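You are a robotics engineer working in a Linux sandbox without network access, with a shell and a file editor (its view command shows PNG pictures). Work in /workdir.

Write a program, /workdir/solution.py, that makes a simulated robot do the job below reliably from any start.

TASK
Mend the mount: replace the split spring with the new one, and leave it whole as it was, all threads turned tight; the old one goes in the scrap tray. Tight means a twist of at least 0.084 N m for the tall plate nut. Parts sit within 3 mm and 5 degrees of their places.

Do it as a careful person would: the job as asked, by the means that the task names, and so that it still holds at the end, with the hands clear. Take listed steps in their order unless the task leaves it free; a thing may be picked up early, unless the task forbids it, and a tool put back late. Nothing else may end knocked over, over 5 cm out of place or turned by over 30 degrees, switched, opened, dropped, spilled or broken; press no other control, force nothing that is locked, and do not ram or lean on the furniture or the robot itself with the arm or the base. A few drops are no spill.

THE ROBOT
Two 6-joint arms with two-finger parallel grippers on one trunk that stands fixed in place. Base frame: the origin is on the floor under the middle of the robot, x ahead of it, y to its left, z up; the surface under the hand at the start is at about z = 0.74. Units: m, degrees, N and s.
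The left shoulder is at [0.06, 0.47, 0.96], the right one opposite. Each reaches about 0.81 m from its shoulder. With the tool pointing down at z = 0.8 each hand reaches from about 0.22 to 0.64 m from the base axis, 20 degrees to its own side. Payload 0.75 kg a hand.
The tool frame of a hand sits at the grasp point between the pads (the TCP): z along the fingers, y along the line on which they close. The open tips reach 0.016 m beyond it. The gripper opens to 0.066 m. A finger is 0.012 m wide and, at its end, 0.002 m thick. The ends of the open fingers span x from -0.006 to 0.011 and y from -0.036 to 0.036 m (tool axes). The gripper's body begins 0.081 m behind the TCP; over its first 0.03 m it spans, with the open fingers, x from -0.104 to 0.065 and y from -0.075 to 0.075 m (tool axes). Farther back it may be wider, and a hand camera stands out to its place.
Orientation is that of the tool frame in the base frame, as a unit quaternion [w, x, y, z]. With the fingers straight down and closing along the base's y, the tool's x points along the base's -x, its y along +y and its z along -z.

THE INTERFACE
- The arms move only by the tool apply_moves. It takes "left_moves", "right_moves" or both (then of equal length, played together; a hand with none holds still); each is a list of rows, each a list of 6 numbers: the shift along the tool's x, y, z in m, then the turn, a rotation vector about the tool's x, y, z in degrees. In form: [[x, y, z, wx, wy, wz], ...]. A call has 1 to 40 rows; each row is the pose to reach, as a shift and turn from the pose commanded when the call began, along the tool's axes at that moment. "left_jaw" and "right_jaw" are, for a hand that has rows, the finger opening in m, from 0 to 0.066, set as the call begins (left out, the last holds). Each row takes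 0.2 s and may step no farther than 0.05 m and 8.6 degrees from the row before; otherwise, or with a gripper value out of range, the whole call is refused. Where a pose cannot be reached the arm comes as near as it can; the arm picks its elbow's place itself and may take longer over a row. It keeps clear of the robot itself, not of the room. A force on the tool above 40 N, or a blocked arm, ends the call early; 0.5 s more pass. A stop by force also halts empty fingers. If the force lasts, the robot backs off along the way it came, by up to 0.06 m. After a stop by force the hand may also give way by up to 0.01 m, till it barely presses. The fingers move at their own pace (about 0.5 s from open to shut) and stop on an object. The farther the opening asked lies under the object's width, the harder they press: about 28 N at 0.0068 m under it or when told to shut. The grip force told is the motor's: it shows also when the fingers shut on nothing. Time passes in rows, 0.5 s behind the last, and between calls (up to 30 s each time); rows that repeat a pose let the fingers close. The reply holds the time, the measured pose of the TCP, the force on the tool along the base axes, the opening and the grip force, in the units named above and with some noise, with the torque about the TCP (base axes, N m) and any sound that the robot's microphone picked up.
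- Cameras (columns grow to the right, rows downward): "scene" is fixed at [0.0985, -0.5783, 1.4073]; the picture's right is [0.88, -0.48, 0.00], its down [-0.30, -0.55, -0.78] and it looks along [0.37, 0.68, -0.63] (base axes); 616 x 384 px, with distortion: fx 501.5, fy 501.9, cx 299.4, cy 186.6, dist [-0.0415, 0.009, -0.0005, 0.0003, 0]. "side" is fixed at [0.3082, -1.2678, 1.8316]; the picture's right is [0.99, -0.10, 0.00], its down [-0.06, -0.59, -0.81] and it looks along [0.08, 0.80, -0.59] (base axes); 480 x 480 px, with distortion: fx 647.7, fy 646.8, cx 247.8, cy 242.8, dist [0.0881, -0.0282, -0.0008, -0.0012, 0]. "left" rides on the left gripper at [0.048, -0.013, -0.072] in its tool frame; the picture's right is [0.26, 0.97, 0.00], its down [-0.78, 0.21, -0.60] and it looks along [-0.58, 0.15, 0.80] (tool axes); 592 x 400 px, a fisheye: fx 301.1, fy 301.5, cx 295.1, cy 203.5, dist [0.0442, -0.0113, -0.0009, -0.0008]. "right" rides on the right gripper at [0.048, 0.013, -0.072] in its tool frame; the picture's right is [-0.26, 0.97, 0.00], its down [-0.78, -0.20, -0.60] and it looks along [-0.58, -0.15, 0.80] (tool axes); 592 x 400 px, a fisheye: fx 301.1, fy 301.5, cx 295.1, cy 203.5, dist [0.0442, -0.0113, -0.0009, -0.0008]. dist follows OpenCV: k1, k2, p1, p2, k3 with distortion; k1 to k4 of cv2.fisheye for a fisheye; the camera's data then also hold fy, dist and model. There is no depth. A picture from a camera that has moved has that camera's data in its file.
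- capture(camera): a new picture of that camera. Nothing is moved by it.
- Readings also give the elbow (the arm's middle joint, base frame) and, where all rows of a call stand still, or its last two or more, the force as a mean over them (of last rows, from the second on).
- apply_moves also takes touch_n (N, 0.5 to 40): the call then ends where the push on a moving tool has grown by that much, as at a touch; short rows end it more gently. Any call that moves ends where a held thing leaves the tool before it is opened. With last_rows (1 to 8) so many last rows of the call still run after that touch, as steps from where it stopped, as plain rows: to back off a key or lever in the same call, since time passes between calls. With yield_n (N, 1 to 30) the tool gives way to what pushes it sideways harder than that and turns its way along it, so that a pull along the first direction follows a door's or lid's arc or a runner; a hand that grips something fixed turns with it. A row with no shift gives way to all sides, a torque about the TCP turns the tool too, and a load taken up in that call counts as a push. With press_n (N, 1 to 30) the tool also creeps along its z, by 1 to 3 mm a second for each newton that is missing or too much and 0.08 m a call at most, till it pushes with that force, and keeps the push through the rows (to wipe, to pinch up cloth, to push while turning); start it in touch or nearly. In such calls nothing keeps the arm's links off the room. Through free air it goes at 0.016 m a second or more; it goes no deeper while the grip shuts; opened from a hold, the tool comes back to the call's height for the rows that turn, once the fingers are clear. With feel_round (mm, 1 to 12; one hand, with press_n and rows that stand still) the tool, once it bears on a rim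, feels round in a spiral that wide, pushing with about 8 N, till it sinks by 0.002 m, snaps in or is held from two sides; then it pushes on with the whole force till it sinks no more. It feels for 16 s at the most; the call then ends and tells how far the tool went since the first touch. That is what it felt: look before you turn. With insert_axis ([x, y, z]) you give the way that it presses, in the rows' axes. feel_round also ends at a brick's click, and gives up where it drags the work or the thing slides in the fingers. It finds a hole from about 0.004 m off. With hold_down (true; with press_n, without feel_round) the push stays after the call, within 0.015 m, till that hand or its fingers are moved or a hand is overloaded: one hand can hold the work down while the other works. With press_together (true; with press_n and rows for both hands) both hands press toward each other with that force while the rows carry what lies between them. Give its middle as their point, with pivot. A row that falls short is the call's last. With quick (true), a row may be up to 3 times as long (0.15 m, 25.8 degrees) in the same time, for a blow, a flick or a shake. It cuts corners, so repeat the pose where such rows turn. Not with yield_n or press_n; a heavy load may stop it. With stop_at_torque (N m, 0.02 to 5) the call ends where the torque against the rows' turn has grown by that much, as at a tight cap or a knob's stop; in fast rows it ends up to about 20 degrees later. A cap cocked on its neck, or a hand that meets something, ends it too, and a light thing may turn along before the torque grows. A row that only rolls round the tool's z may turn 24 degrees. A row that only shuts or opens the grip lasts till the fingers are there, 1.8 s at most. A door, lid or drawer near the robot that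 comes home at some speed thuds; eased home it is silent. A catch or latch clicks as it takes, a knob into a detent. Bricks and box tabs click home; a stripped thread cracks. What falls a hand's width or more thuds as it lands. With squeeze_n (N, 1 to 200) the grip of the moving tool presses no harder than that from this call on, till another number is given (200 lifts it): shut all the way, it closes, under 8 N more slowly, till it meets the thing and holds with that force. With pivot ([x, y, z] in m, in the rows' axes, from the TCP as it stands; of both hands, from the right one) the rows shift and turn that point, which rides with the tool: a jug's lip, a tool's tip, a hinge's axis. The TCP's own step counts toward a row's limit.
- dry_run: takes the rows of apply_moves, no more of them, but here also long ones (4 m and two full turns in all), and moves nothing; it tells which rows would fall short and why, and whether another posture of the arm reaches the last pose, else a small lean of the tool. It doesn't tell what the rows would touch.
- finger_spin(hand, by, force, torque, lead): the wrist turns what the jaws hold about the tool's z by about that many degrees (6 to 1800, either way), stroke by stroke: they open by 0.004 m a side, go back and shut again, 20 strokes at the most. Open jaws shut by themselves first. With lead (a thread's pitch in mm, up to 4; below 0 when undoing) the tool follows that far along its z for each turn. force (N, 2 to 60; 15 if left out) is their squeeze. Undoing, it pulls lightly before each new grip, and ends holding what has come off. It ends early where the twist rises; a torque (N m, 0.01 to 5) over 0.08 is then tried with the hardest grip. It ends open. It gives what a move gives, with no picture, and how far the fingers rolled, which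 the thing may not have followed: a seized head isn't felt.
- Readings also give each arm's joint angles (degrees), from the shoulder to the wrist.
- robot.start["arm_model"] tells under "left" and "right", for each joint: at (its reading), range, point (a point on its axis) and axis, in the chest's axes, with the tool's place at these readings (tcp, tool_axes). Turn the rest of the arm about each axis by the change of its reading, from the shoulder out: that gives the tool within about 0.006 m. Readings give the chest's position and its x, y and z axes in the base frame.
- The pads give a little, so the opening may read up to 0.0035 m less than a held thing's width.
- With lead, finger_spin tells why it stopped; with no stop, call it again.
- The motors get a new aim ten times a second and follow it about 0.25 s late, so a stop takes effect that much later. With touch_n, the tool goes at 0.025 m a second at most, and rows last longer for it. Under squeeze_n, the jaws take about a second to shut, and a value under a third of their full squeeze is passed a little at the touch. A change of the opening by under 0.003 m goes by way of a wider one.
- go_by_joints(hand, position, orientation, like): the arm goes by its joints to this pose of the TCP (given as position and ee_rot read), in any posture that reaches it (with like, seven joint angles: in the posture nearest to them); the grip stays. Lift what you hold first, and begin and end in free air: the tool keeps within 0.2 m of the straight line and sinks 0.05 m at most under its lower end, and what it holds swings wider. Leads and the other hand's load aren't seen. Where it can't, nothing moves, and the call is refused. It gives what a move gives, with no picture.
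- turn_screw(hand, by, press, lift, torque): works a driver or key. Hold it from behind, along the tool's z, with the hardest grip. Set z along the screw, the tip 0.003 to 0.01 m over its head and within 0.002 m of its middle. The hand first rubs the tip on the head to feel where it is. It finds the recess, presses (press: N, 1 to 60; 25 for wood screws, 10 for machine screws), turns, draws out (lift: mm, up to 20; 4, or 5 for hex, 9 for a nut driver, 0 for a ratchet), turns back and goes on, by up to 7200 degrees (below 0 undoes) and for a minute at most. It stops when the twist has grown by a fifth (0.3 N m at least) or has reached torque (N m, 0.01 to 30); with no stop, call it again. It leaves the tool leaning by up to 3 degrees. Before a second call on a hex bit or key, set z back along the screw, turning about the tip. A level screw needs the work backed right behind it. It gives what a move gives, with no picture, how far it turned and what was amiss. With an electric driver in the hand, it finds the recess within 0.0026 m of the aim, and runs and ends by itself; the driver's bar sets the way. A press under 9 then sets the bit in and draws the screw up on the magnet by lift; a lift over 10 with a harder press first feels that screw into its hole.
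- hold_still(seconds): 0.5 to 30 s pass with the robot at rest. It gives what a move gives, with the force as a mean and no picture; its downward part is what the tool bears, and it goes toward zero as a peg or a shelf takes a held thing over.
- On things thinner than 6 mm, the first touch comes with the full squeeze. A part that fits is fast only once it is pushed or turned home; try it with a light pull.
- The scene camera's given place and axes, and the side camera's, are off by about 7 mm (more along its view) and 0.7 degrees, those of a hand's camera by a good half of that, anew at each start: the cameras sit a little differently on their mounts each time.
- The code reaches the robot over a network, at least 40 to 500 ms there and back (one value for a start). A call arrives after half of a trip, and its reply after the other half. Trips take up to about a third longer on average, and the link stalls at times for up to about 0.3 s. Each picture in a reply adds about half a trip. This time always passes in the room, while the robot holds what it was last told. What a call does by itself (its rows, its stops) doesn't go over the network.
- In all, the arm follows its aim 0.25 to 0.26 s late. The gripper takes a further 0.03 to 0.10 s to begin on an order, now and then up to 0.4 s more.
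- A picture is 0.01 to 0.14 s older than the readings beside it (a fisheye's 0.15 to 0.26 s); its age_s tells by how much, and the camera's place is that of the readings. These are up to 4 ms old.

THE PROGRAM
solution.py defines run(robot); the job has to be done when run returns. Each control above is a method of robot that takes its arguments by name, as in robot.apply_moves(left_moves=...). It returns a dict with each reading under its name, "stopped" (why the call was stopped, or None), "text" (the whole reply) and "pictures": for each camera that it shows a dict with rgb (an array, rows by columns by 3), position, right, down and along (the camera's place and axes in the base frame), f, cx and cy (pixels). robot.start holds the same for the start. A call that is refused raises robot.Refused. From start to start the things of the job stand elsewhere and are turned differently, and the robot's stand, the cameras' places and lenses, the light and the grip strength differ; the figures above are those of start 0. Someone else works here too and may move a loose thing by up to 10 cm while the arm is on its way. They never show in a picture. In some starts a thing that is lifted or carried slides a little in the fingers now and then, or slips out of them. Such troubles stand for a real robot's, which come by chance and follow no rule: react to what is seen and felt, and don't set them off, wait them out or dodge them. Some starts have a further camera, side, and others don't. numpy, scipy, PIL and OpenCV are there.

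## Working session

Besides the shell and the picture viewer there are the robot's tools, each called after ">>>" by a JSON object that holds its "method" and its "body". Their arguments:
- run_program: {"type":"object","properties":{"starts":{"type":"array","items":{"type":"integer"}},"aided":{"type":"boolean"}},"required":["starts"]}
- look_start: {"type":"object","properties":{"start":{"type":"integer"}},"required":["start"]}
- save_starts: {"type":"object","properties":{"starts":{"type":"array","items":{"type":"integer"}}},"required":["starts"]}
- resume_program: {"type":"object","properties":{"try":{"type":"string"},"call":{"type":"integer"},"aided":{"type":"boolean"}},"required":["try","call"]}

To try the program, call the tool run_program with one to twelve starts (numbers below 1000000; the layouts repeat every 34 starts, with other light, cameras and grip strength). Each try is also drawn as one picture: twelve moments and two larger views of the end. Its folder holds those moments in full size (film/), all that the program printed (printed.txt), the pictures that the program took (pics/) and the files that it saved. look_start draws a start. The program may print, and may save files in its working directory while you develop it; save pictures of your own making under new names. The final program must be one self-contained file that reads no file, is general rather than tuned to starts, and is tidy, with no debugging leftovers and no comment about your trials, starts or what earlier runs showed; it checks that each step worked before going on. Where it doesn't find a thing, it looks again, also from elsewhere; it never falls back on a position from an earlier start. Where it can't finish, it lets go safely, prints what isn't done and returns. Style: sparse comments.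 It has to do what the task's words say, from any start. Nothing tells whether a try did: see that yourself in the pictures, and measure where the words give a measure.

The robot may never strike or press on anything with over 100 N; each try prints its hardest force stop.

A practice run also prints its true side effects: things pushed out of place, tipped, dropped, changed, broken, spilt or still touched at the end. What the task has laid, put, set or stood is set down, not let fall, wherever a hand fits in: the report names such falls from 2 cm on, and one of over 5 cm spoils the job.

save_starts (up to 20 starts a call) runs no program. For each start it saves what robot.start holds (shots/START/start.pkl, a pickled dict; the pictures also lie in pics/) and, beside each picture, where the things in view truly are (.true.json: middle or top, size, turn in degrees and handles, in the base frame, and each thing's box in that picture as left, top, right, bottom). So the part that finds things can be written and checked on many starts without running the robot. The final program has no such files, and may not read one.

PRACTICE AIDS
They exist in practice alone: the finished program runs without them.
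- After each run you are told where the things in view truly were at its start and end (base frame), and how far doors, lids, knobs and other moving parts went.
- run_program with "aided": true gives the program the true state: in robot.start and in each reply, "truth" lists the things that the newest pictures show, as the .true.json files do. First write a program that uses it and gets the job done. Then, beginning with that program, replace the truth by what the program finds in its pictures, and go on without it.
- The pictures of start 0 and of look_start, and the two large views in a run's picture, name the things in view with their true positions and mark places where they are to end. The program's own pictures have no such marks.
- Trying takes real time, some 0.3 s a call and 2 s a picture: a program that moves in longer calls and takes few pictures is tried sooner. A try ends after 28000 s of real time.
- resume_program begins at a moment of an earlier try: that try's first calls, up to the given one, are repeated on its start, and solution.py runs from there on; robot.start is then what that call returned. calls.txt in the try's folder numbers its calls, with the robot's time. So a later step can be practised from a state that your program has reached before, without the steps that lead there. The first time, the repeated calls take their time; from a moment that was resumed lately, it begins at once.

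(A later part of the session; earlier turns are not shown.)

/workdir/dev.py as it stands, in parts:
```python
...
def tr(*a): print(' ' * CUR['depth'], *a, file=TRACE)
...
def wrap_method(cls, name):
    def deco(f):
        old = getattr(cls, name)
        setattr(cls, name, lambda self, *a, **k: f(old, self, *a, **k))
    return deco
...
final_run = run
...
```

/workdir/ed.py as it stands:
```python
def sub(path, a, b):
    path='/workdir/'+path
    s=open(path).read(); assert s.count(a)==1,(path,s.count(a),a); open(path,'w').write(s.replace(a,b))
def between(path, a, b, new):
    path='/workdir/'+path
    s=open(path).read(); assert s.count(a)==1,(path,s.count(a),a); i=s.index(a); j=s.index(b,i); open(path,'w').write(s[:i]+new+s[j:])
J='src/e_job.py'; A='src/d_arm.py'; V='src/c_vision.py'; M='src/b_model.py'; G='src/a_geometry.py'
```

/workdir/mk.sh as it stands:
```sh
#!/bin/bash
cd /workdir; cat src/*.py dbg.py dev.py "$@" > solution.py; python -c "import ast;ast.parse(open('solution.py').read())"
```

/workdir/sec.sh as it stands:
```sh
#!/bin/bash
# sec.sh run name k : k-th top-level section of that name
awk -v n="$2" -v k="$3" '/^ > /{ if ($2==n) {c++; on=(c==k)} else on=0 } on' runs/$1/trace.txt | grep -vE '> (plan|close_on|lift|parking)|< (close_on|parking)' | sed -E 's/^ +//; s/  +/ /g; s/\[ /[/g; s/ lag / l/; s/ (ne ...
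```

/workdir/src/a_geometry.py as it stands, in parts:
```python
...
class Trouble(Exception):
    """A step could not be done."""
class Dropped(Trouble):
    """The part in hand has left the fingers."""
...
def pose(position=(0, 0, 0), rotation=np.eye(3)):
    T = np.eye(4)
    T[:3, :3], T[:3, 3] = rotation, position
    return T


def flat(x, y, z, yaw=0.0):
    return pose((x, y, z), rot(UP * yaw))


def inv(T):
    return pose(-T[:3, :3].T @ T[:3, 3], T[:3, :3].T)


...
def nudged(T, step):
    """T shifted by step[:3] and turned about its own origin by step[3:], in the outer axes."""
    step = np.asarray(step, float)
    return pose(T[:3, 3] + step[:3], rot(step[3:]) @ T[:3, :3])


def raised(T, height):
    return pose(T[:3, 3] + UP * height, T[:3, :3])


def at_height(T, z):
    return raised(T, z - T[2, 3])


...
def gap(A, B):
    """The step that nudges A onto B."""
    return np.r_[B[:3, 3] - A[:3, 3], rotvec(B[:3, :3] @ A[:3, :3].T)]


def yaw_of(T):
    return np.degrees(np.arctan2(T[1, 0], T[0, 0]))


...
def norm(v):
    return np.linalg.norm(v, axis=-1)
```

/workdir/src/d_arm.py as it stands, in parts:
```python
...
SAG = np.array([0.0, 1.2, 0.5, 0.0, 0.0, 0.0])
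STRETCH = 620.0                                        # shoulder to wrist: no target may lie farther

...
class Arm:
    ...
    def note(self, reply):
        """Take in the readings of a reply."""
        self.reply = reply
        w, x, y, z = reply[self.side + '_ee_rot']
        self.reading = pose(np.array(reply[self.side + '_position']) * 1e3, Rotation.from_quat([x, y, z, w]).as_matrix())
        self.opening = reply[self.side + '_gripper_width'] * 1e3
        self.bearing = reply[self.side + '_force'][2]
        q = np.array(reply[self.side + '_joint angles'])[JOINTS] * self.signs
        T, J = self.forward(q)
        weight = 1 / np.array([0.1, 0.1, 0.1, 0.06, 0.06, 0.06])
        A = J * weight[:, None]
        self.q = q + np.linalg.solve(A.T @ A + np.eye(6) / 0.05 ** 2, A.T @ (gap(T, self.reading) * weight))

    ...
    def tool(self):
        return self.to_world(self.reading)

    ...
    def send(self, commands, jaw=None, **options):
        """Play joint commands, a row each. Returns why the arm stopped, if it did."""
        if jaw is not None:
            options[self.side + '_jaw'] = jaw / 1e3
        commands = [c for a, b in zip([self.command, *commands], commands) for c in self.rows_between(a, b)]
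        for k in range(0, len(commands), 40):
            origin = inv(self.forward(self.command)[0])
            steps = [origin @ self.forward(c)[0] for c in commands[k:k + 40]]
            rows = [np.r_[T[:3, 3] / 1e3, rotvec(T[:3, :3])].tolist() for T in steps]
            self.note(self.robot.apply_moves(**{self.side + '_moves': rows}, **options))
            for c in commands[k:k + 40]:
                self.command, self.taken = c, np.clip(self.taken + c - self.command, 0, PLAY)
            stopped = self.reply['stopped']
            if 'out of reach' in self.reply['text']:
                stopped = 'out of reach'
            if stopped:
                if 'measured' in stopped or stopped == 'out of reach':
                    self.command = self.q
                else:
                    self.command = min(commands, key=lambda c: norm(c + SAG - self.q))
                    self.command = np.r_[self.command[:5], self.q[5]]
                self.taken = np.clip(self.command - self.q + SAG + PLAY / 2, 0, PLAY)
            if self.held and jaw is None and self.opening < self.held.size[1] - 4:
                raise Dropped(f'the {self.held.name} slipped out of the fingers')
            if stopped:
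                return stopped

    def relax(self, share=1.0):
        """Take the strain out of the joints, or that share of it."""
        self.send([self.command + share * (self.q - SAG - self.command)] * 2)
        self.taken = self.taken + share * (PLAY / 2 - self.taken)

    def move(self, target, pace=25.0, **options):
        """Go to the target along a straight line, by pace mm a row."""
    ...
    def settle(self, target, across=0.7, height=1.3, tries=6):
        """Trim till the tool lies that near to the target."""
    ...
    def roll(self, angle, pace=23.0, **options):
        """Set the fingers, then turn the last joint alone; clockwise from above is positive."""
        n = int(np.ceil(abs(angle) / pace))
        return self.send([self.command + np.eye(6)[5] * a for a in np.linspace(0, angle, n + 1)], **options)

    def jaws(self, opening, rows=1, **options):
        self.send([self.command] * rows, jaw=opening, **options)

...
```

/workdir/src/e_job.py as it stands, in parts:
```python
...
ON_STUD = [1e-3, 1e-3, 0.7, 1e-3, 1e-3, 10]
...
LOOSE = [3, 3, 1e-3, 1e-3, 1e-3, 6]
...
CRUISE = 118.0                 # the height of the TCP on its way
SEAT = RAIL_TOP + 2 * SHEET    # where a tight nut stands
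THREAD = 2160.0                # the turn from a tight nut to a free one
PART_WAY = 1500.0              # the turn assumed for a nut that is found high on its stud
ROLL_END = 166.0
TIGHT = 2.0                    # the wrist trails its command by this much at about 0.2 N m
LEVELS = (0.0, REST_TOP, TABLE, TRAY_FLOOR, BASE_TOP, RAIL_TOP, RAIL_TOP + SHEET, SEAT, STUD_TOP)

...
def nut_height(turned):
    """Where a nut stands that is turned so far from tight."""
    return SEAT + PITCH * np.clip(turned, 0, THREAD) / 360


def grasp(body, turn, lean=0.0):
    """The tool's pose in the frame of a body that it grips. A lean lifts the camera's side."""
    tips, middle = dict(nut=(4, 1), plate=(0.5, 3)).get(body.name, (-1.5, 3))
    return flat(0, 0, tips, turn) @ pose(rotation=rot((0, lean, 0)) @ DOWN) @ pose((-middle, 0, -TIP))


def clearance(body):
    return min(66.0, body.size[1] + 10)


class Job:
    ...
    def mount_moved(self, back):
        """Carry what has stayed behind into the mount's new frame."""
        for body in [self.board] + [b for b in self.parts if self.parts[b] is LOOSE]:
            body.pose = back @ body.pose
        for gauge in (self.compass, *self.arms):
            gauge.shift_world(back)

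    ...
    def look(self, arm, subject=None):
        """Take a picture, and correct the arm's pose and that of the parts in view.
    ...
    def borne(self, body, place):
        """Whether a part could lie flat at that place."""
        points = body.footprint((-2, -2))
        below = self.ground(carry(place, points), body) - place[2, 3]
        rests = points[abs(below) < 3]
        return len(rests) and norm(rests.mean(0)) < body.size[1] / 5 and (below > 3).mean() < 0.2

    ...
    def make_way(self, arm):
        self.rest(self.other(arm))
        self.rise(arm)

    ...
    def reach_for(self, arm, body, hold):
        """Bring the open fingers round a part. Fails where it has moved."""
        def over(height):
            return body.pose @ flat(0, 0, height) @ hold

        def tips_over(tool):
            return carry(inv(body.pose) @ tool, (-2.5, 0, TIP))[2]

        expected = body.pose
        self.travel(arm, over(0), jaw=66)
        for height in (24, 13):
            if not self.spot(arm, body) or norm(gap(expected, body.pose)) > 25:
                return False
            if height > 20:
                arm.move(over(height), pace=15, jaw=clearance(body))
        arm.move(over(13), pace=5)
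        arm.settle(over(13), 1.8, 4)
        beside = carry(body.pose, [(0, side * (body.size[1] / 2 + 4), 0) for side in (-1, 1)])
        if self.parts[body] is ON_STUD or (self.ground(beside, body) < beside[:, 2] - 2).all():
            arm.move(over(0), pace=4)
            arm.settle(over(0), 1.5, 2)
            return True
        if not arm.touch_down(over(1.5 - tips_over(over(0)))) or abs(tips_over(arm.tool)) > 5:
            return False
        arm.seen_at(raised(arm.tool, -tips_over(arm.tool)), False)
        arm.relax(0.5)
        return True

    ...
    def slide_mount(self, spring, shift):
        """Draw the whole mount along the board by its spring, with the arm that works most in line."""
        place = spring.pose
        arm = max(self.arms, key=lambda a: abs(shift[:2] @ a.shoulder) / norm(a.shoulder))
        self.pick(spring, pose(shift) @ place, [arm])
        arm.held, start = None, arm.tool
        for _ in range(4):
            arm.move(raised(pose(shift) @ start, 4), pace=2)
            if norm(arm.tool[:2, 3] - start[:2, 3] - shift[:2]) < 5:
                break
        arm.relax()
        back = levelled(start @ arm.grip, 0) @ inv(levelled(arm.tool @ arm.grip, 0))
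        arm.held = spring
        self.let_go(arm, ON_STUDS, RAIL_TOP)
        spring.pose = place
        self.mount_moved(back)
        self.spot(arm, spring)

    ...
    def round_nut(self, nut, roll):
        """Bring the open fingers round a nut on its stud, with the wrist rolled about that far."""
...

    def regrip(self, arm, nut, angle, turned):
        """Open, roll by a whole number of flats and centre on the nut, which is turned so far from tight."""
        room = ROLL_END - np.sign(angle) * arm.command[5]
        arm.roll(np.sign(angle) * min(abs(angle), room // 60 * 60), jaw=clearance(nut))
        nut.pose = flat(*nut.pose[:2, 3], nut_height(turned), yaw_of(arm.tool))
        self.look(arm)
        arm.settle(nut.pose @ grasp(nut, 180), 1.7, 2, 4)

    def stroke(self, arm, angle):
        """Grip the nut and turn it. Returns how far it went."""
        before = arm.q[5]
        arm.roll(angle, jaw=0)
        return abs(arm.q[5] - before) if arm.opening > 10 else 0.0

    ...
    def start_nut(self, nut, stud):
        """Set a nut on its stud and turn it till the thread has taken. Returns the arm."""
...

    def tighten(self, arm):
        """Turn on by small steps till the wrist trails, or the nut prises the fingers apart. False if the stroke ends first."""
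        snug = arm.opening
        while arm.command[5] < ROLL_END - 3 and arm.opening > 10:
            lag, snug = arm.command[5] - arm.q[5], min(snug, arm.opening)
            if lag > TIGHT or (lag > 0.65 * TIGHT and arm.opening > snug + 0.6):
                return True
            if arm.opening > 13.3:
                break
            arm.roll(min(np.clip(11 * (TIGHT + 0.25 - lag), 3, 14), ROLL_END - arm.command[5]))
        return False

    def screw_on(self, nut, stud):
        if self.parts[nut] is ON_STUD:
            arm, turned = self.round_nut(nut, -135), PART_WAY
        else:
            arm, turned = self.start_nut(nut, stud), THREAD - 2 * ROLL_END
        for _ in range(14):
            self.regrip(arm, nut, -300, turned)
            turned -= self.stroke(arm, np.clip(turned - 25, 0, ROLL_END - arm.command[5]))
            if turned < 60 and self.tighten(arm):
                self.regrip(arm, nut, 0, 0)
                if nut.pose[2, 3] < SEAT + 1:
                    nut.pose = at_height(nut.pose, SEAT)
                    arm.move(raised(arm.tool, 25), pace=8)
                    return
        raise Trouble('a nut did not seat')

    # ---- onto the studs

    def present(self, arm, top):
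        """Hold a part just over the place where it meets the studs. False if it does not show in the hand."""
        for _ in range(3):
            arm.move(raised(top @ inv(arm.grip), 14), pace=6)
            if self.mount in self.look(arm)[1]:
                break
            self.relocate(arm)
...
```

```bash
cd /workdir && grep -B22 -A30 '!!#410' runs/016_start31/trace.txt | sed -E 's/  +/ /g' | cut -c1-150; echo; grep -B22 -A40 '!!#306' runs/016_start43/trace.txt | sed -E 's/  +/ /g' | cut -c1-150
```

```text
 #395 move l H[ -0.2 -45.8 51.7] y-0.1 q6 124 lag 0.3 o22.9/33 Fz3 T0.00
 #396 move l H[ -0. -46.1 50.8] y-0.2 q6 124 lag -0.4 o22.9/33 Fz6 T-0.02
 #397 move l H[ 0.2 -46.4 50.6] y-0.1 q6 124 lag -0.4 o22.9/33 Fz12 T-0.06
 #398 LOOK corr [ 0.2 -0. -0.3 0.1 0.1 0.3] mo76/96 grip [-0.1 -0.2 -1.9] G[ 1.5 17.3] H[ 0.3 -46.4 50.5]
 #399 relax l H[ 0.2 -46.5 50.6] y0.3 q6 123 lag 0.3 o22.9/33 Fz-0 T0.03
 #400 jaws l t[ -1.6 -47. 52.2] y0.9 q6 123 lag 0.3 o33.8/0 Fz0 T0.00
 #401 move l t[ -2.8 -45.6 77.7] y0.8 q6 123 lag 0.4 o33.8/0 Fz-6 T-0.03
 > put_on (plate[-110. 251. -0.], [ 0. 46. 52.]) t=739
 > fetch (plate[-110. 251. -0.], [ 0. 46. 52.]) t=739
 > pick (plate[-110. 251. -0.], [ 0. 46. 52.]) t=739
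 > plan (plate[-110. 251. -0.], [ 0. 46. 52.], (left, right)) t=739
 < plan (left, [-3. 0. 17.])
 > reach_for (left, plate[-110. 251. -0.], [-3. 0. 17.]) t=739
 #402 move l t[ -2.9 -45.2 102.9] y0.8 q6 124 lag 0.4 o33.8/0 Fz-5 T0.00
 #403 move l t[-105.3 244.7 110.8] y90.8 q6 55 lag -0.3 o66.0/0 Fz-1 T-0.06
 #404 LOOK corr [ 4.4 -2.3 2.3 -0.3 -0.9 0. ] mo275/447 pl89/112 
 #405 move l t[-111. 250.2 21. ] y90.6 q6 54 lag -0.6 o34.1/0 Fz4 T0.05
 #406 LOOK corr [-0.9 5.2 1. 0.1 0.1 1.2] mo70/101 pl95/112 
 #407 move l t[-111.9 250.9 12.7] y91.0 q6 54 lag -0.2 o34.1/0 Fz4 T0.10
 #408 move l t[-109.5 248.5 2.8] y90.3 q6 54 lag 0.3 o33.7/0 Fz16 T0.12
 #409 relax l t[-109.6 248.4 -0. ] y90.3 q6 54 lag 0.2 o33.7/0 Fz5 T0.13
 < reach_for True
 !!#410 apply_moves t=755.6 stopped=stopped in row 1 (left hand): the force on the tool passed its limit at 40 N (the readings are from after the | 
 #410 jaws l t[-111.5 247.4 0.9] y89.9 q6 54 lag 0.0 o25.8/0 Fz2 T0.09
 #411 jaws l t[-111.7 247.8 1. ] y89.9 q6 54 lag -0.0 o33.9/0 Fz-1 T0.00
 > plan (plate[-111. 253. -0.], [ 0. 46. 52.], (left, right)) t=757
 < plan (left, [-3. 0. 17.])
 > reach_for (left, plate[-111. 253. -0.], [-3. 0. 17.]) t=757
 #412 move l t[-109.8 246.8 106.3] y89.9 q6 56 lag 0.0 o33.9/0 Fz-6 T-0.07
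 #413 move l t[-111.3 250.7 99.2] y91.0 q6 55 lag 0.1 o65.6/0 Fz0 T-0.02
 #414 LOOK corr [-1.3 -2.1 1.8 -0.4 0. -0.7] mo244/414 pl88/112 
 #415 move l t[-111.4 247.3 24.6] y89.3 q6 55 lag -0.7 o33.6/0 Fz4 T0.06
 #416 LOOK corr [ 1.3 3.1 0.4 0.1 -0.1 0.4] mo80/110 pl88/112 
 #417 move l t[-112. 250.4 13.8] y88.9 q6 54 lag -0.3 o33.6/0 Fz5 T-0.04
 #418 move l t[-113. 250.5 2.5] y89.3 q6 55 lag -0.3 o32.7/0 Fz15 T-0.06
 #419 relax l t[-112.7 250.4 -0. ] y89.3 q6 55 lag 0.0 o32.8/0 Fz4 T0.06
 < reach_for True
 #420 jaws l t[-111.7 250.1 0.5] y89.3 q6 54 lag 0.4 o23.0/33 Fz-0 T0.05
 < pick left
 > lift (left) t=771
 #421 move l H[-111.3 251.4 10.5] y89.2 q6 55 lag -0.2 o23.0/33 Fz-7 T-0.09
 #422 move l H[-111.5 253.3 19.7] y89.5 q6 55 lag -0.7 o23.0/33 Fz-8 T0.04
 #423 move l H[-111.3 253.8 29.9] y89.1 q6 54 lag 0.3 o23.0/33 Fz-8 T0.04
 #424 move l H[-112.2 253.1 102.5] y89.1 q6 56 lag 0.1 o23.0/33 Fz-7 T-0.04
 < fetch left
 #425 move l H[-0.4 48.4 94.3] y0.3 q6 132 lag 0.3 o23.0/33 Fz-1 T-0.04
 #426 LOOK corr [-3. -4.4 -0.5 0.1 0.7 -0.7] mo130/181 grip [-1.1 0.4 -1.1] G[ 1.8 17. ] H[-4.7 44. 93.3]
 > present (left, [ 0. 46. 66.]) t=780
 #427 move l H[ 1.4 45.6 82. ] y-0.3 q6 131 lag -0.3 o23.0/33 Fz2 T0.07
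 #428 LOOK corr [-0.2 -0.8 0.2 0.2 -0.1 0. ] mo133/189 grip [-0.2 0.3 -0.4] G[ 1.6 17.2] H[ 1.1 44.8 81.9]
 #429 move l H[ 0.6 46.1 69.2] y0.0 q6 131 lag -0.4 o23.0/33 Fz3 T-0.03
 #430 LOOK corr [ 0.1 0.5 0.7 0.2 -0. 0. ] mo145/193 grip [-0.1 0.1 -0.2] G[ 1.5 17.4] H[ 0.7 46.6 69.8]
 #431 trim l H[-0.2 46.6 68.7] y0.2 q6 130 lag -0.1 o23.0/33 Fz2 T-0.04

 > scrap (split spring[-0. -1. 46.]) t=585
 > fetch (split spring[-0. -1. 46.], [ -6. 272. 4.]) t=585
 > pick (split spring[-0. -1. 46.], [ -6. 272. 4.]) t=585
 > plan (split spring[-0. -1. 46.], [ -6. 272. 4.], (left, right)) t=585
 < plan (left, [ 5. 0. 14.])
 > reach_for (left, split spring[-0. -1. 46.], [ 5. 0. 14.]) t=585
 #294 move l t[-120.2 138.1 102.2] y91.8 q6 34 lag 0.3 o34.3/0 Fz-5 T0.00
 #295 move l t[-1.9 2.4 96.5] y-90.5 q6 -140 lag -0.3 o66.0/0 Fz-1 T-0.01
 #296 LOOK corr [-0.7 1.5 0.4 -0.6 -0.9 -0.5] mo199/277 sp98/111 
 #297 move l t[ 0.4 0.6 70.9] y-89.9 q6 -141 lag -0.0 o66.0/0 Fz4 T-0.02
 #298 LOOK corr [ 0.5 -0.5 2.6 0.1 0.2 0.3] mo193/272 sp91/103 
 #299 move l t[ 0.5 2.8 56.2] y-89.7 q6 -141 lag 0.5 o66.0/0 Fz4 T0.00
 #300 move l t[-0.6 2.8 42.4] y-90.4 q6 -140 lag 0.2 o66.0/0 Fz3 T0.02
 < reach_for True
 #301 jaws l t[ 0.1 3.1 40.8] y-90.5 q6 -140 lag 0.1 o57.2/34 Fz8 T-0.07
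 < pick left
 > lift (left) t=604
 #302 move l H[-1. 0.4 52.5] y89.5 q6 -140 lag -0.0 o57.2/33 Fz-6 T0.05
 #303 move l H[ 0. -0.3 62. ] y89.7 q6 -140 lag 0.5 o57.2/33 Fz-7 T0.01
 #304 move l H[-1. -1. 72.] y89.3 q6 -140 lag 0.2 o57.2/32 Fz-7 T0.04
 #305 move l H[ 0.5 -1. 108.7] y89.3 q6 -140 lag 0.0 o58.0/0 Fz-6 T0.00
 < fetch left
 !!#306 apply_moves t=610.3 stopped=stopped in row 3 (left hand): the held thing left the tool; the commanded pose is now the measured one | 
 > search (split spring[-3. 13. 0.]) t=610
 #307 move l t[-33.3 45.9 148. ] y128.3 q6 -1 lag 0.5 o65.9/0 Fz-1 T-0.03
 #308 LOOK corr [ 0.9 -2. -2.2 -0.1 0.1 1.2] mo235/476 
 > identify (<<run_path>.View object at 0x7, split spring[-3. 13. 0.], 140) t=616
 < identify True
 > scrap (split spring[-0. 1. 46.]) t=616
 > fetch (split spring[-0. 1. 46.], [ -6. 272. 4.]) t=616
 > pick (split spring[-0. 1. 46.], [ -6. 272. 4.]) t=616
 > plan (split spring[-0. 1. 46.], [ -6. 272. 4.], (left, right)) t=616
 < plan (left, [ 5. 0. 14.])
 > reach_for (left, split spring[-0. 1. 46.], [ 5. 0. 14.]) t=616
 #309 move l t[ 1.3 3.3 101.5] y-89.9 q6 -140 lag 0.2 o65.9/0 Fz2 T-0.01
 #310 LOOK corr [-1.1 2.2 -0.5 0.2 0. -2. ] mo196/273 sp100/111 
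 #311 move l t[-1.1 4.5 68.4] y-89.7 q6 -142 lag 0.2 o65.9/0 Fz2 T-0.01
 #312 LOOK corr [ 0.9 -1. 3.5 -0.4 -0.3 0.6] mo187/245 sp96/109 
 #313 move l t[-0.5 4.2 56.9] y-90.0 q6 -141 lag 0.4 o65.9/0 Fz2 T-0.02
 #314 move l t[ 0.6 2.9 46.5] y-90.0 q6 -141 lag 0.4 o65.9/0 Fz3 T0.02
 #315 trim l t[-0.3 2.5 44.1] y-90.0 q6 -141 lag 0.5 o65.9/0 Fz3 T-0.03
 < reach_for True
 #316 jaws l t[-0.2 2.4 43.8] y-90.1 q6 -141 lag 0.4 o57.2/33 Fz6 T-0.10
 < pick left
 > lift (left) t=656
 #317 move l H[-0.6 0.8 48.6] y89.9 q6 -141 lag 0.0 o57.2/33 Fz-10 T0.01
 #318 move l H[-0.7 1.1 58.3] y89.9 q6 -141 lag 0.0 o57.2/34 Fz-10 T0.08
 #319 move l H[-0.9 1.6 69.1] y89.9 q6 -141 lag 0.0 o57.2/33 Fz-7 T0.01
 #320 move l H[ 0.7 0.3 80.4] y90.2 q6 -141 lag 0.3 o57.2/33 Fz-6 T0.04
 #321 move l H[ 0.1 1.4 103.6] y90.0 q6 -141 lag 0.1 o57.2/33 Fz-7 T0.04
 < fetch left
 #322 move l H[ -7.8 269.9 109.9] y91.1 q6 -113 lag 0.5 o57.2/33 Fz-3 T-0.05
 #323 LOOK corr [-0. 0. 0. -0. 0. 0.] tr21/26 NOMOUNT grip [-0.4 3.5 0.6] G[ 1.7 17.6] H[ -7.7 269.9 106.4]
 > identify (<<run_path>.View object at 0x7, tray[ -6. 272. 0.], 130) t=665
 < identify True
 > set_down (left, [ -3. 280. 4.]) t=665
 #324 move l H[ -6.5 281.6 97.2] y90.6 q6 -113 lag 0.1 o57.2/33 Fz-0 T0.06
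 #325 LOOK corr [ 0. 0. -0. 0. -0. 0.] NOMOUNT grip [ 0. -0.1 0. ] G[ 1.7 17.5] H[ -6.5 281.6 97.2]
 #326 move l H[ -1. 278. 21.] y91.2 q6 -110 lag 0.0 o57.2/33 Fz3 T-0.11
 #327 LOOK corr [ 0. 0. 0. -0. -0. -0.] NOMOUNT grip [ 0.2 0.1 -0.1] G[ 1.9 17.6] H[ -1. 277.8 21. ]
 #328 move l H[ -1.9 280. 6. ] y91.0 q6 -110 lag -0.1 o57.2/33 Fz5 T-0.07
 #329 move l H[ -1.2 279.5 5.2] y91.4 q6 -110 lag 0.1 o57.2/33 Fz10 T0.05
 #330 relax l H[ 2.9 274.4 8.9] y91.0 q6 -110 lag 0.1 o57.2/33 Fz-5 T0.05
```

```bash
cd /workdir && ./sec.sh 016_start10 slide_back 1 140;  ./sec.sh 016_start10 draw_near 1 140; python - <<'EOF'
import pickle
for run,ns in (('016_start10',range(721,727)),('016_start8',range(768,774)),('016_start31',range(746,752))):
    LOG,st=pickle.load(open(f'/workdir/runs/{run}/log.pkl','rb'))
    for l in LOG:
        if l[0]=='call' and l[1] in ns and l[2]=='apply_moves':
            s='left' if 'left_moves' in l[3] else 'right'
            print(run,l[1],len(l[3][s+'_moves']),l[4][s+'_position'],l[4][s+'_force'],(l[4]['stopped'] or '')[:400])
EOF
```

```text
> slide_back () t=1395
> slide_mount (new spring[1. 0. 46.], [27.9 28.1 0. ]) t=1395
> pick (new spring[1. 0. 46.], [28. 28. 46.], [<<run_path>.Arm object at 0x7) t=1395
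< plan (right, [-7. 0. 13.])
> reach_for (right, new spring[1. 0. 46.], [-7. 0. 13.]) t=1395
#712 move l t[21.5 47.2 101.4] y-144.9 q6 -87 l-0.1 o23.4/0 Fz-6 T-0.02
#713 move l t[-150.2 277.6 251.9] y179.4 q6 -45 l-0.1 o23.4/0 Fz1 T-0.01
#714 move r t[-8.1 -2.2 93.2] y90.0 q6 137 l0.1 o66.0/0 Fz-0 T-0.01
#715 LOOK corr [0.6 -4.6 1. 0.1 0. -1.3] mo186/233 
#716 move r t[2.5 -2.9 68.2] y89.8 q6 134 l-0.2 o66.0/0 Fz2 T0.04
#717 LOOK corr [-0.2 1. 0.3 -0. 0.1 -0.1] mo168/203 
#718 move r t[0.8 0.9 57.9] y90.0 q6 134 l-0.5 o66.0/0 Fz3 T0.06
#719 trim r t[-0.2 -2.9 53.2] y90.1 q6 134 l0.2 o66.0/0 Fz2 T-0.07
#720 move r t[0.6 -4.4 45.7] y89.6 q6 133 l-0.2 o66.0/0 Fz4 T0.04
#721 trim r t[0.2 -3.9 41.3] y89.8 q6 133 l-0.3 o66.0/0 Fz2 T0.08
#722 trim r t[1.3 -1.5 42.8] y89.9 q6 131 l0.2 o66.0/0 Fz3 T0.08
< reach_for True
#723 jaws r t[0.4 -1.9 42.5] y90.0 q6 131 l0.4 o57.2/33 Fz4 T-0.04
< pick right
!!#724 apply_moves t=1417.7 stopped=stopped in row 8 (right hand): the force on the tool passed its limit at 40 N (the readings are from aft
#724 move r t[0.1 -1.3 42.1] y90.4 q6 132 l0.0 o57.0/33 Fz4 T0.06
#725 move r t[20.4 20.5 42.4] y90.0 q6 134 l-0.1 o57.0/33 Fz-0 T-0.15
#726 move r t[28.2 28.6 42.2] y90.0 q6 134 l-0.4 o57.0/33 Fz-7 T0.25
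#727 relax r t[28.3 28.6 42.4] y90.0 q6 134 l-0.2 o57.3/33 Fz-12 T-0.09
#728 relax r H[28.4 30.9 45.4] y90.4 q6 134 l0.0 o57.3/33 Fz-11 T-0.08
#729 jaws r t[29.2 29.8 43.5] y90.0 q6 134 l0.0 o66.1/0 Fz-4 T0.06
#730 move r t[31. 30.5 80.8] y90.2 q6 135 l0.0 o66.1/0 Fz-6 T-0.06
> mount_moved ([-28. -30. 0.]) t=1429
#731 LOOK corr [0.5 1.6 -1. -0.1 -0.2 -0. ] mo195/241 
> draw_near () t=10
> slide_mount (split spring[0. 0. 46.], [-30. -24. 0.]) t=10
> pick (split spring[0. 0. 46.], [-30. -24. 46.], [<<run_path>.Arm object at 0x7) t=10
< plan (right, [-9. 0. 12.])
> reach_for (right, split spring[0. 0. 46.], [-9. 0. 12.]) t=10
#3 move l t[-182.7 251.1 249.4] y178.0 q6 -45 l-0.1 o66.0/0 Fz3 T0.01
#4 move r t[1.4 -4.9 99.2] y90.0 q6 133 l0.4 o65.9/0 Fz1 T0.07
#5 LOOK corr [-2.1 1. 0.6 -0.8 0.2 0.1] mo223/284 sp73/83 
#6 move r t[1. -2.1 71. ] y89.8 q6 131 l-0.4 o65.9/0 Fz3 T0.05
#7 LOOK corr [0.9 0.6 -0.5 0.1 0. 0.1] mo176/223 sp55/58 
#8 move r t[-0.5 -2.2 57. ] y90.1 q6 130 l-0.1 o65.9/0 Fz3 T0.07
#9 move r t[-1.2 -2.6 42.3] y90.2 q6 129 l0.3 o65.9/0 Fz4 T0.09
< reach_for True
#10 jaws r t[-0.2 -3.1 41.9] y90.1 q6 129 l0.1 o57.2/33 Fz4 T-0.22
< pick right
#11 move r t[-24.4 -27.3 42.8] y88.8 q6 127 l-0.7 o57.2/33 Fz-11 T0.08
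#12 move r t[-28.4 -30.8 43.2] y89.4 q6 127 l-0.8 o57.2/33 Fz-14 T-0.46
#13 relax r t[-28.4 -30.9 43.2] y89.5 q6 127 l0.2 o57.2/33 Fz1 T0.21
#14 relax r H[-28.4 -27.9 47.2] y89.5 q6 127 l0.0 o57.2/33 Fz0 T0.21
#15 jaws r t[-28.4 -30.7 43.3] y89.6 q6 127 l0.0 o66.1/0 Fz-0 T-0.04
#16 move r t[-28. -32.2 70. ] y89.4 q6 128 l0.1 o66.1/0 Fz-6 T-0.09
> mount_moved ([28. 28. 0.]) t=38
#17 LOOK corr [0.5 -0.6 -0.3 0.1 -0. 0.3] mo162/205 sp56/58 
016_start10 721 1 [0.4129, -0.0198, 0.8076] [-2.5, -1.3, 2.1] 
016_start10 722 1 [0.4143, -0.0178, 0.809] [0.0, 1.1, 2.9] 
016_start10 723 3 [0.4134, -0.0182, 0.8087] [-3.3, -3.4, 4.2] 
016_start10 724 20 [0.4136, -0.017, 0.8084] [7.4, 7.4, 4.5] stopped in row 8 (right hand): the force on the tool passed its limit at 40 N (the readings are from after the stop); the commanded pose is now the measured one
016_start10 725 20 [0.434, 0.0044, 0.8087] [-23.7, -26.5, -0.1] 
016_start10 726 6 [0.4416, 0.0119, 0.8084] [-8.8, -7.2, -7.1] 
016_start8 768 4 [0.4058, -0.0076, 0.8119] [-0.2, 0.1, 3.3] 
016_start8 769 1 [0.4057, -0.0074, 0.8106] [-4.6, -3.3, 2.3] 
016_start8 770 3 [0.406, -0.0075, 0.8105] [2.5, 2.2, 4.1] 
016_start8 771 20 [0.4074, -0.0051, 0.8097] [7.8, 8.5, 2.3] stopped in row 9 (right hand): the force on the tool passed its limit at 40 N (the readings are from after the stop); the commanded pose is now the measured one
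016_start8 772 19 [0.4247, 0.0109, 0.8098] [-25.1, -25.9, -0.4] 
016_start8 773 8 [0.4308, 0.0143, 0.81] [-21.5, -18.9, -2.7] 
016_start31 746 3 [0.4182, 0.0988, 0.8237] [-0.1, -1.3, 3.2] 
016_start31 747 4 [0.4179, 0.0984, 0.8098] [1.6, -1.6, 3.7] 
016_start31 748 3 [0.4178, 0.0987, 0.8085] [0.3, 0.4, 4.7] 
016_start31 749 16 [0.4187, 0.0977, 0.8077] [2.1, -2.0, 4.4] stopped in row 10 (left hand): the force on the tool passed its limit at 40 N (the readings are from after the stop); the commanded pose is now the measured one
016_start31 750 16 [0.4319, 0.0846, 0.8075] [-19.4, 21.0, 1.7] 
016_start31 751 7 [0.4396, 0.0767, 0.8086] [-12.4, 12.0, -1.1] 
```

```bash
cd /workdir && python - <<'EOF'
import pickle
st=pickle.load(open('shots/0/start.pkl','rb'))
print(st['arm_model']['left']['range'],st['arm_model']['right']['range'])
EOF
mkdir -p old/src016 && cp src/*.py old/src016/ && cat > e7.py <<'EOF'
from ed import *
sub(A, "        self.bearing = reply[self.side + '_force'][2]\n", "        self.bearing, self.twist = reply[self.side + '_force'][2], reply[self.side + '_ft_torque'][2]\n")
sub(A, "STRETCH = 620.0 ", "ROLL_LIMIT = 170.0\nSTRETCH = 620.0 ")
sub(A, '''        commands = [c for a, b in zip(''', '''        commands = [np.r_[c[:5], np.clip(c[5], -ROLL_LIMIT, ROLL_LIMIT)] for c in commands]
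        commands = [c for a, b in zip(''')
sub(J, "arm.relax(0.5)", "arm.relax(0.7)")
sub(J, "            arm.move(raised(pose(shift) @ start, 4), pace=2)", "            arm.move(raised(pose(shift) @ start, 9 if shift[0] > 0 else 4), pace=2)")
sub(J, '''        """Draw the whole mount along the board by its spring, with the arm that works most in line."""''', '''        """Slide the whole mount by its spring, with the arm that works most in line; lifting eases the friction."""''')
between(J, "    def regrip(", "    def stroke(", '''    def regrip(self, arm, nut, angle, turned):
        """Open, roll by a whole number of flats and centre on the nut, which is turned so far from tight."""
        def roll_cost(target):
            turn = yaw_of(inv(arm.tool) @ target)
            return abs(turn) + 100 * (abs(arm.q[5] + turn) > ROLL_LIMIT)

        room = max(0.0, ROLL_END - np.sign(angle) * arm.command[5])
        arm.roll(np.sign(angle) * min(abs(angle), room // 60 * 60), jaw=clearance(nut))
        nut.pose = flat(*nut.pose[:2, 3], nut_height(turned), yaw_of(arm.tool))
        self.look(arm)
        arm.settle(min((nut.pose @ grasp(nut, a) for a in (120, 180, 240)), key=roll_cost), 1.7, 2, 4)

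''')
between(J, "    def tighten(", "    # ---- onto the studs", '''    def tighten(self, arm):
        """Turn on by small steps till the wrist trails or the nut prises the fingers apart. False if the stroke ends first."""
        snug = arm.opening
        while arm.command[5] < ROLL_END - 3 and 10 < snug < 13.3:
            lag, snug = arm.command[5] - arm.q[5], min(snug, arm.opening)
            if (lag > TIGHT_LAG and arm.twist > TIGHT_TWIST) or arm.opening > snug + 0.7:
                return True
            arm.roll(min(np.clip(11 * (TIGHT_LAG + 0.25 - lag), 3, 14), ROLL_END - arm.command[5]))
        return False

    def screw_on(self, nut, stud):
        """Run a nut down till it stalls on the plate; a stall without a clear twist must be felt twice."""
        if self.parts[nut] is ON_STUD:
            arm, turned = self.round_nut(nut, -135), PART_WAY
        else:
            arm, turned = self.start_nut(nut, stud), THREAD - 2 * ROLL_END
        stalls = 0
        for _ in range(16):
            self.regrip(arm, nut, -300, turned)
            turned -= self.stroke(arm, np.clip(turned - 25, 0, ROLL_END - arm.command[5]))
            if turned < 60 and self.tighten(arm):
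                stalls += 1
                if stalls > 1 or arm.twist > TIGHT_TWIST:
                    self.regrip(arm, nut, 0, 0)
                    if nut.pose[2, 3] < SEAT + 1:
                        nut.pose = at_height(nut.pose, SEAT)
                        arm.move(raised(arm.tool, 25), pace=8)
                        return
        raise Trouble('a nut did not seat')

''')
sub(J, "TIGHT = 2.0                    # the wrist trails its command by this much at about 0.2 N m\n", "TIGHT_LAG = 2.0                # the wrist trails its command by this much at about 0.25 N m\nTIGHT_TWIST = 0.2              # N m as read: the 0.084 asked for, with room for friction and noise\n")
EOF
python e7.py && cat > exp2.py <<'EOF'
# dev only: the whole job with drops and wrong beliefs put in
import zlib
def experiment(robot):
    rng = np.random.default_rng(zlib.crc32(repr(robot.start['left_position']).encode()))
    left = {'drop': 4, 'moved': 4, 'mount': 1}
    count = {}
    @wrap_method(Job, 'travel')
    def _(old, job, arm, target, **k):
        b = arm.held
        far = norm(target[:2, 3] - arm.tool[:2, 3]) > 60
        if b and far and left['drop'] and not count.get(b) and rng.random() < (0.06 if b.name == 'nut' else 0.5):
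            left['drop'] -= 1; count[b] = 1
            job.make_way(arm)
            way = gap(arm.tool, at_height(target, CRUISE))
            arm.move(nudged(arm.tool, way * rng.uniform(0.1, 0.9)))
            print('INJECT drop', b.name, (arm.tool @ arm.grip)[:3, 3].round(), robot.n); tr('INJECT drop', b.name, (arm.tool @ arm.grip)[:3, 3].round())
            arm.jaws(min(66, arm.opening + 4), 1)
            raise Dropped('injected')
        return old(job, arm, target, **k)
    @wrap_method(Job, 'pick')
    def _(old, job, body, *a, **k):
        if job.parts[body] is LOOSE and not count.get(body) and left['moved'] and rng.random() < 0.3:
            left['moved'] -= 1; count[body] = 1
            d, a_ = rng.uniform(30, 100), rng.uniform(0, 6.28)
            p = flat(body.pose[0, 3] + d * np.cos(a_), body.pose[1, 3] + d * np.sin(a_), body.pose[2, 3], yaw_of(body.pose) + rng.uniform(-30, 30))
            if job.borne(body, p) or body is job.new:
                print('INJECT moved', body.name, body.pose[:3, 3].round(), p[:3, 3].round(), robot.n); tr('INJECT moved', body.name, body.pose[:3, 3].round(), p[:3, 3].round())
                body.pose = p
        return old(job, body, *a, **k)
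    @wrap_method(Job, 'scrap')
    def _(old, job, body):
        if not count.get(job.tray) and rng.random() < 0.5:
            count[job.tray] = 1
            job.tray.pose = job.tray.pose @ flat(rng.uniform(-50, 70), rng.uniform(-40, 60), 0, rng.uniform(-25, 25))
            print('INJECT tray', job.tray.pose[:3, 3].round(), robot.n); tr('INJECT tray', job.tray.pose[:3, 3].round())
        return old(job, body)
    @wrap_method(Job, 'persist')
    def _(old, job, *a):
        if left['mount'] and rng.random() < 0.06:
            left['mount'] -= 1
            d, a_ = rng.uniform(30, 80), rng.uniform(1.6, 4.7)
            T = flat(-d * np.cos(a_), -d * np.sin(a_), 0, rng.uniform(-15, 15))
            print('INJECT mount', T[:3, 3].round(), round(yaw_of(T)), robot.n); tr('INJECT mount', T[:3, 3].round(), round(yaw_of(T)))
            job.mount_moved(T)
        return old(job, *a)
    steps = Job.steps
    Job.steps = lambda job: steps(job)[:-4]
    final_run(robot)
EOF
./mk.sh exp2.py
```

```text
[[-175.0, 175.0], [-104.0, 70.0], [0.0, 0.0], [2.0, 178.0], [-175.0, 175.0], [-105.0, 126.0], [-175.0, 175.0]] [[-175.0, 175.0], [-104.0, 70.0], [0.0, 0.0], [2.0, 178.0], [-175.0, 175.0], [-105.0, 126.0], [-175.0, 175.0]]
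```

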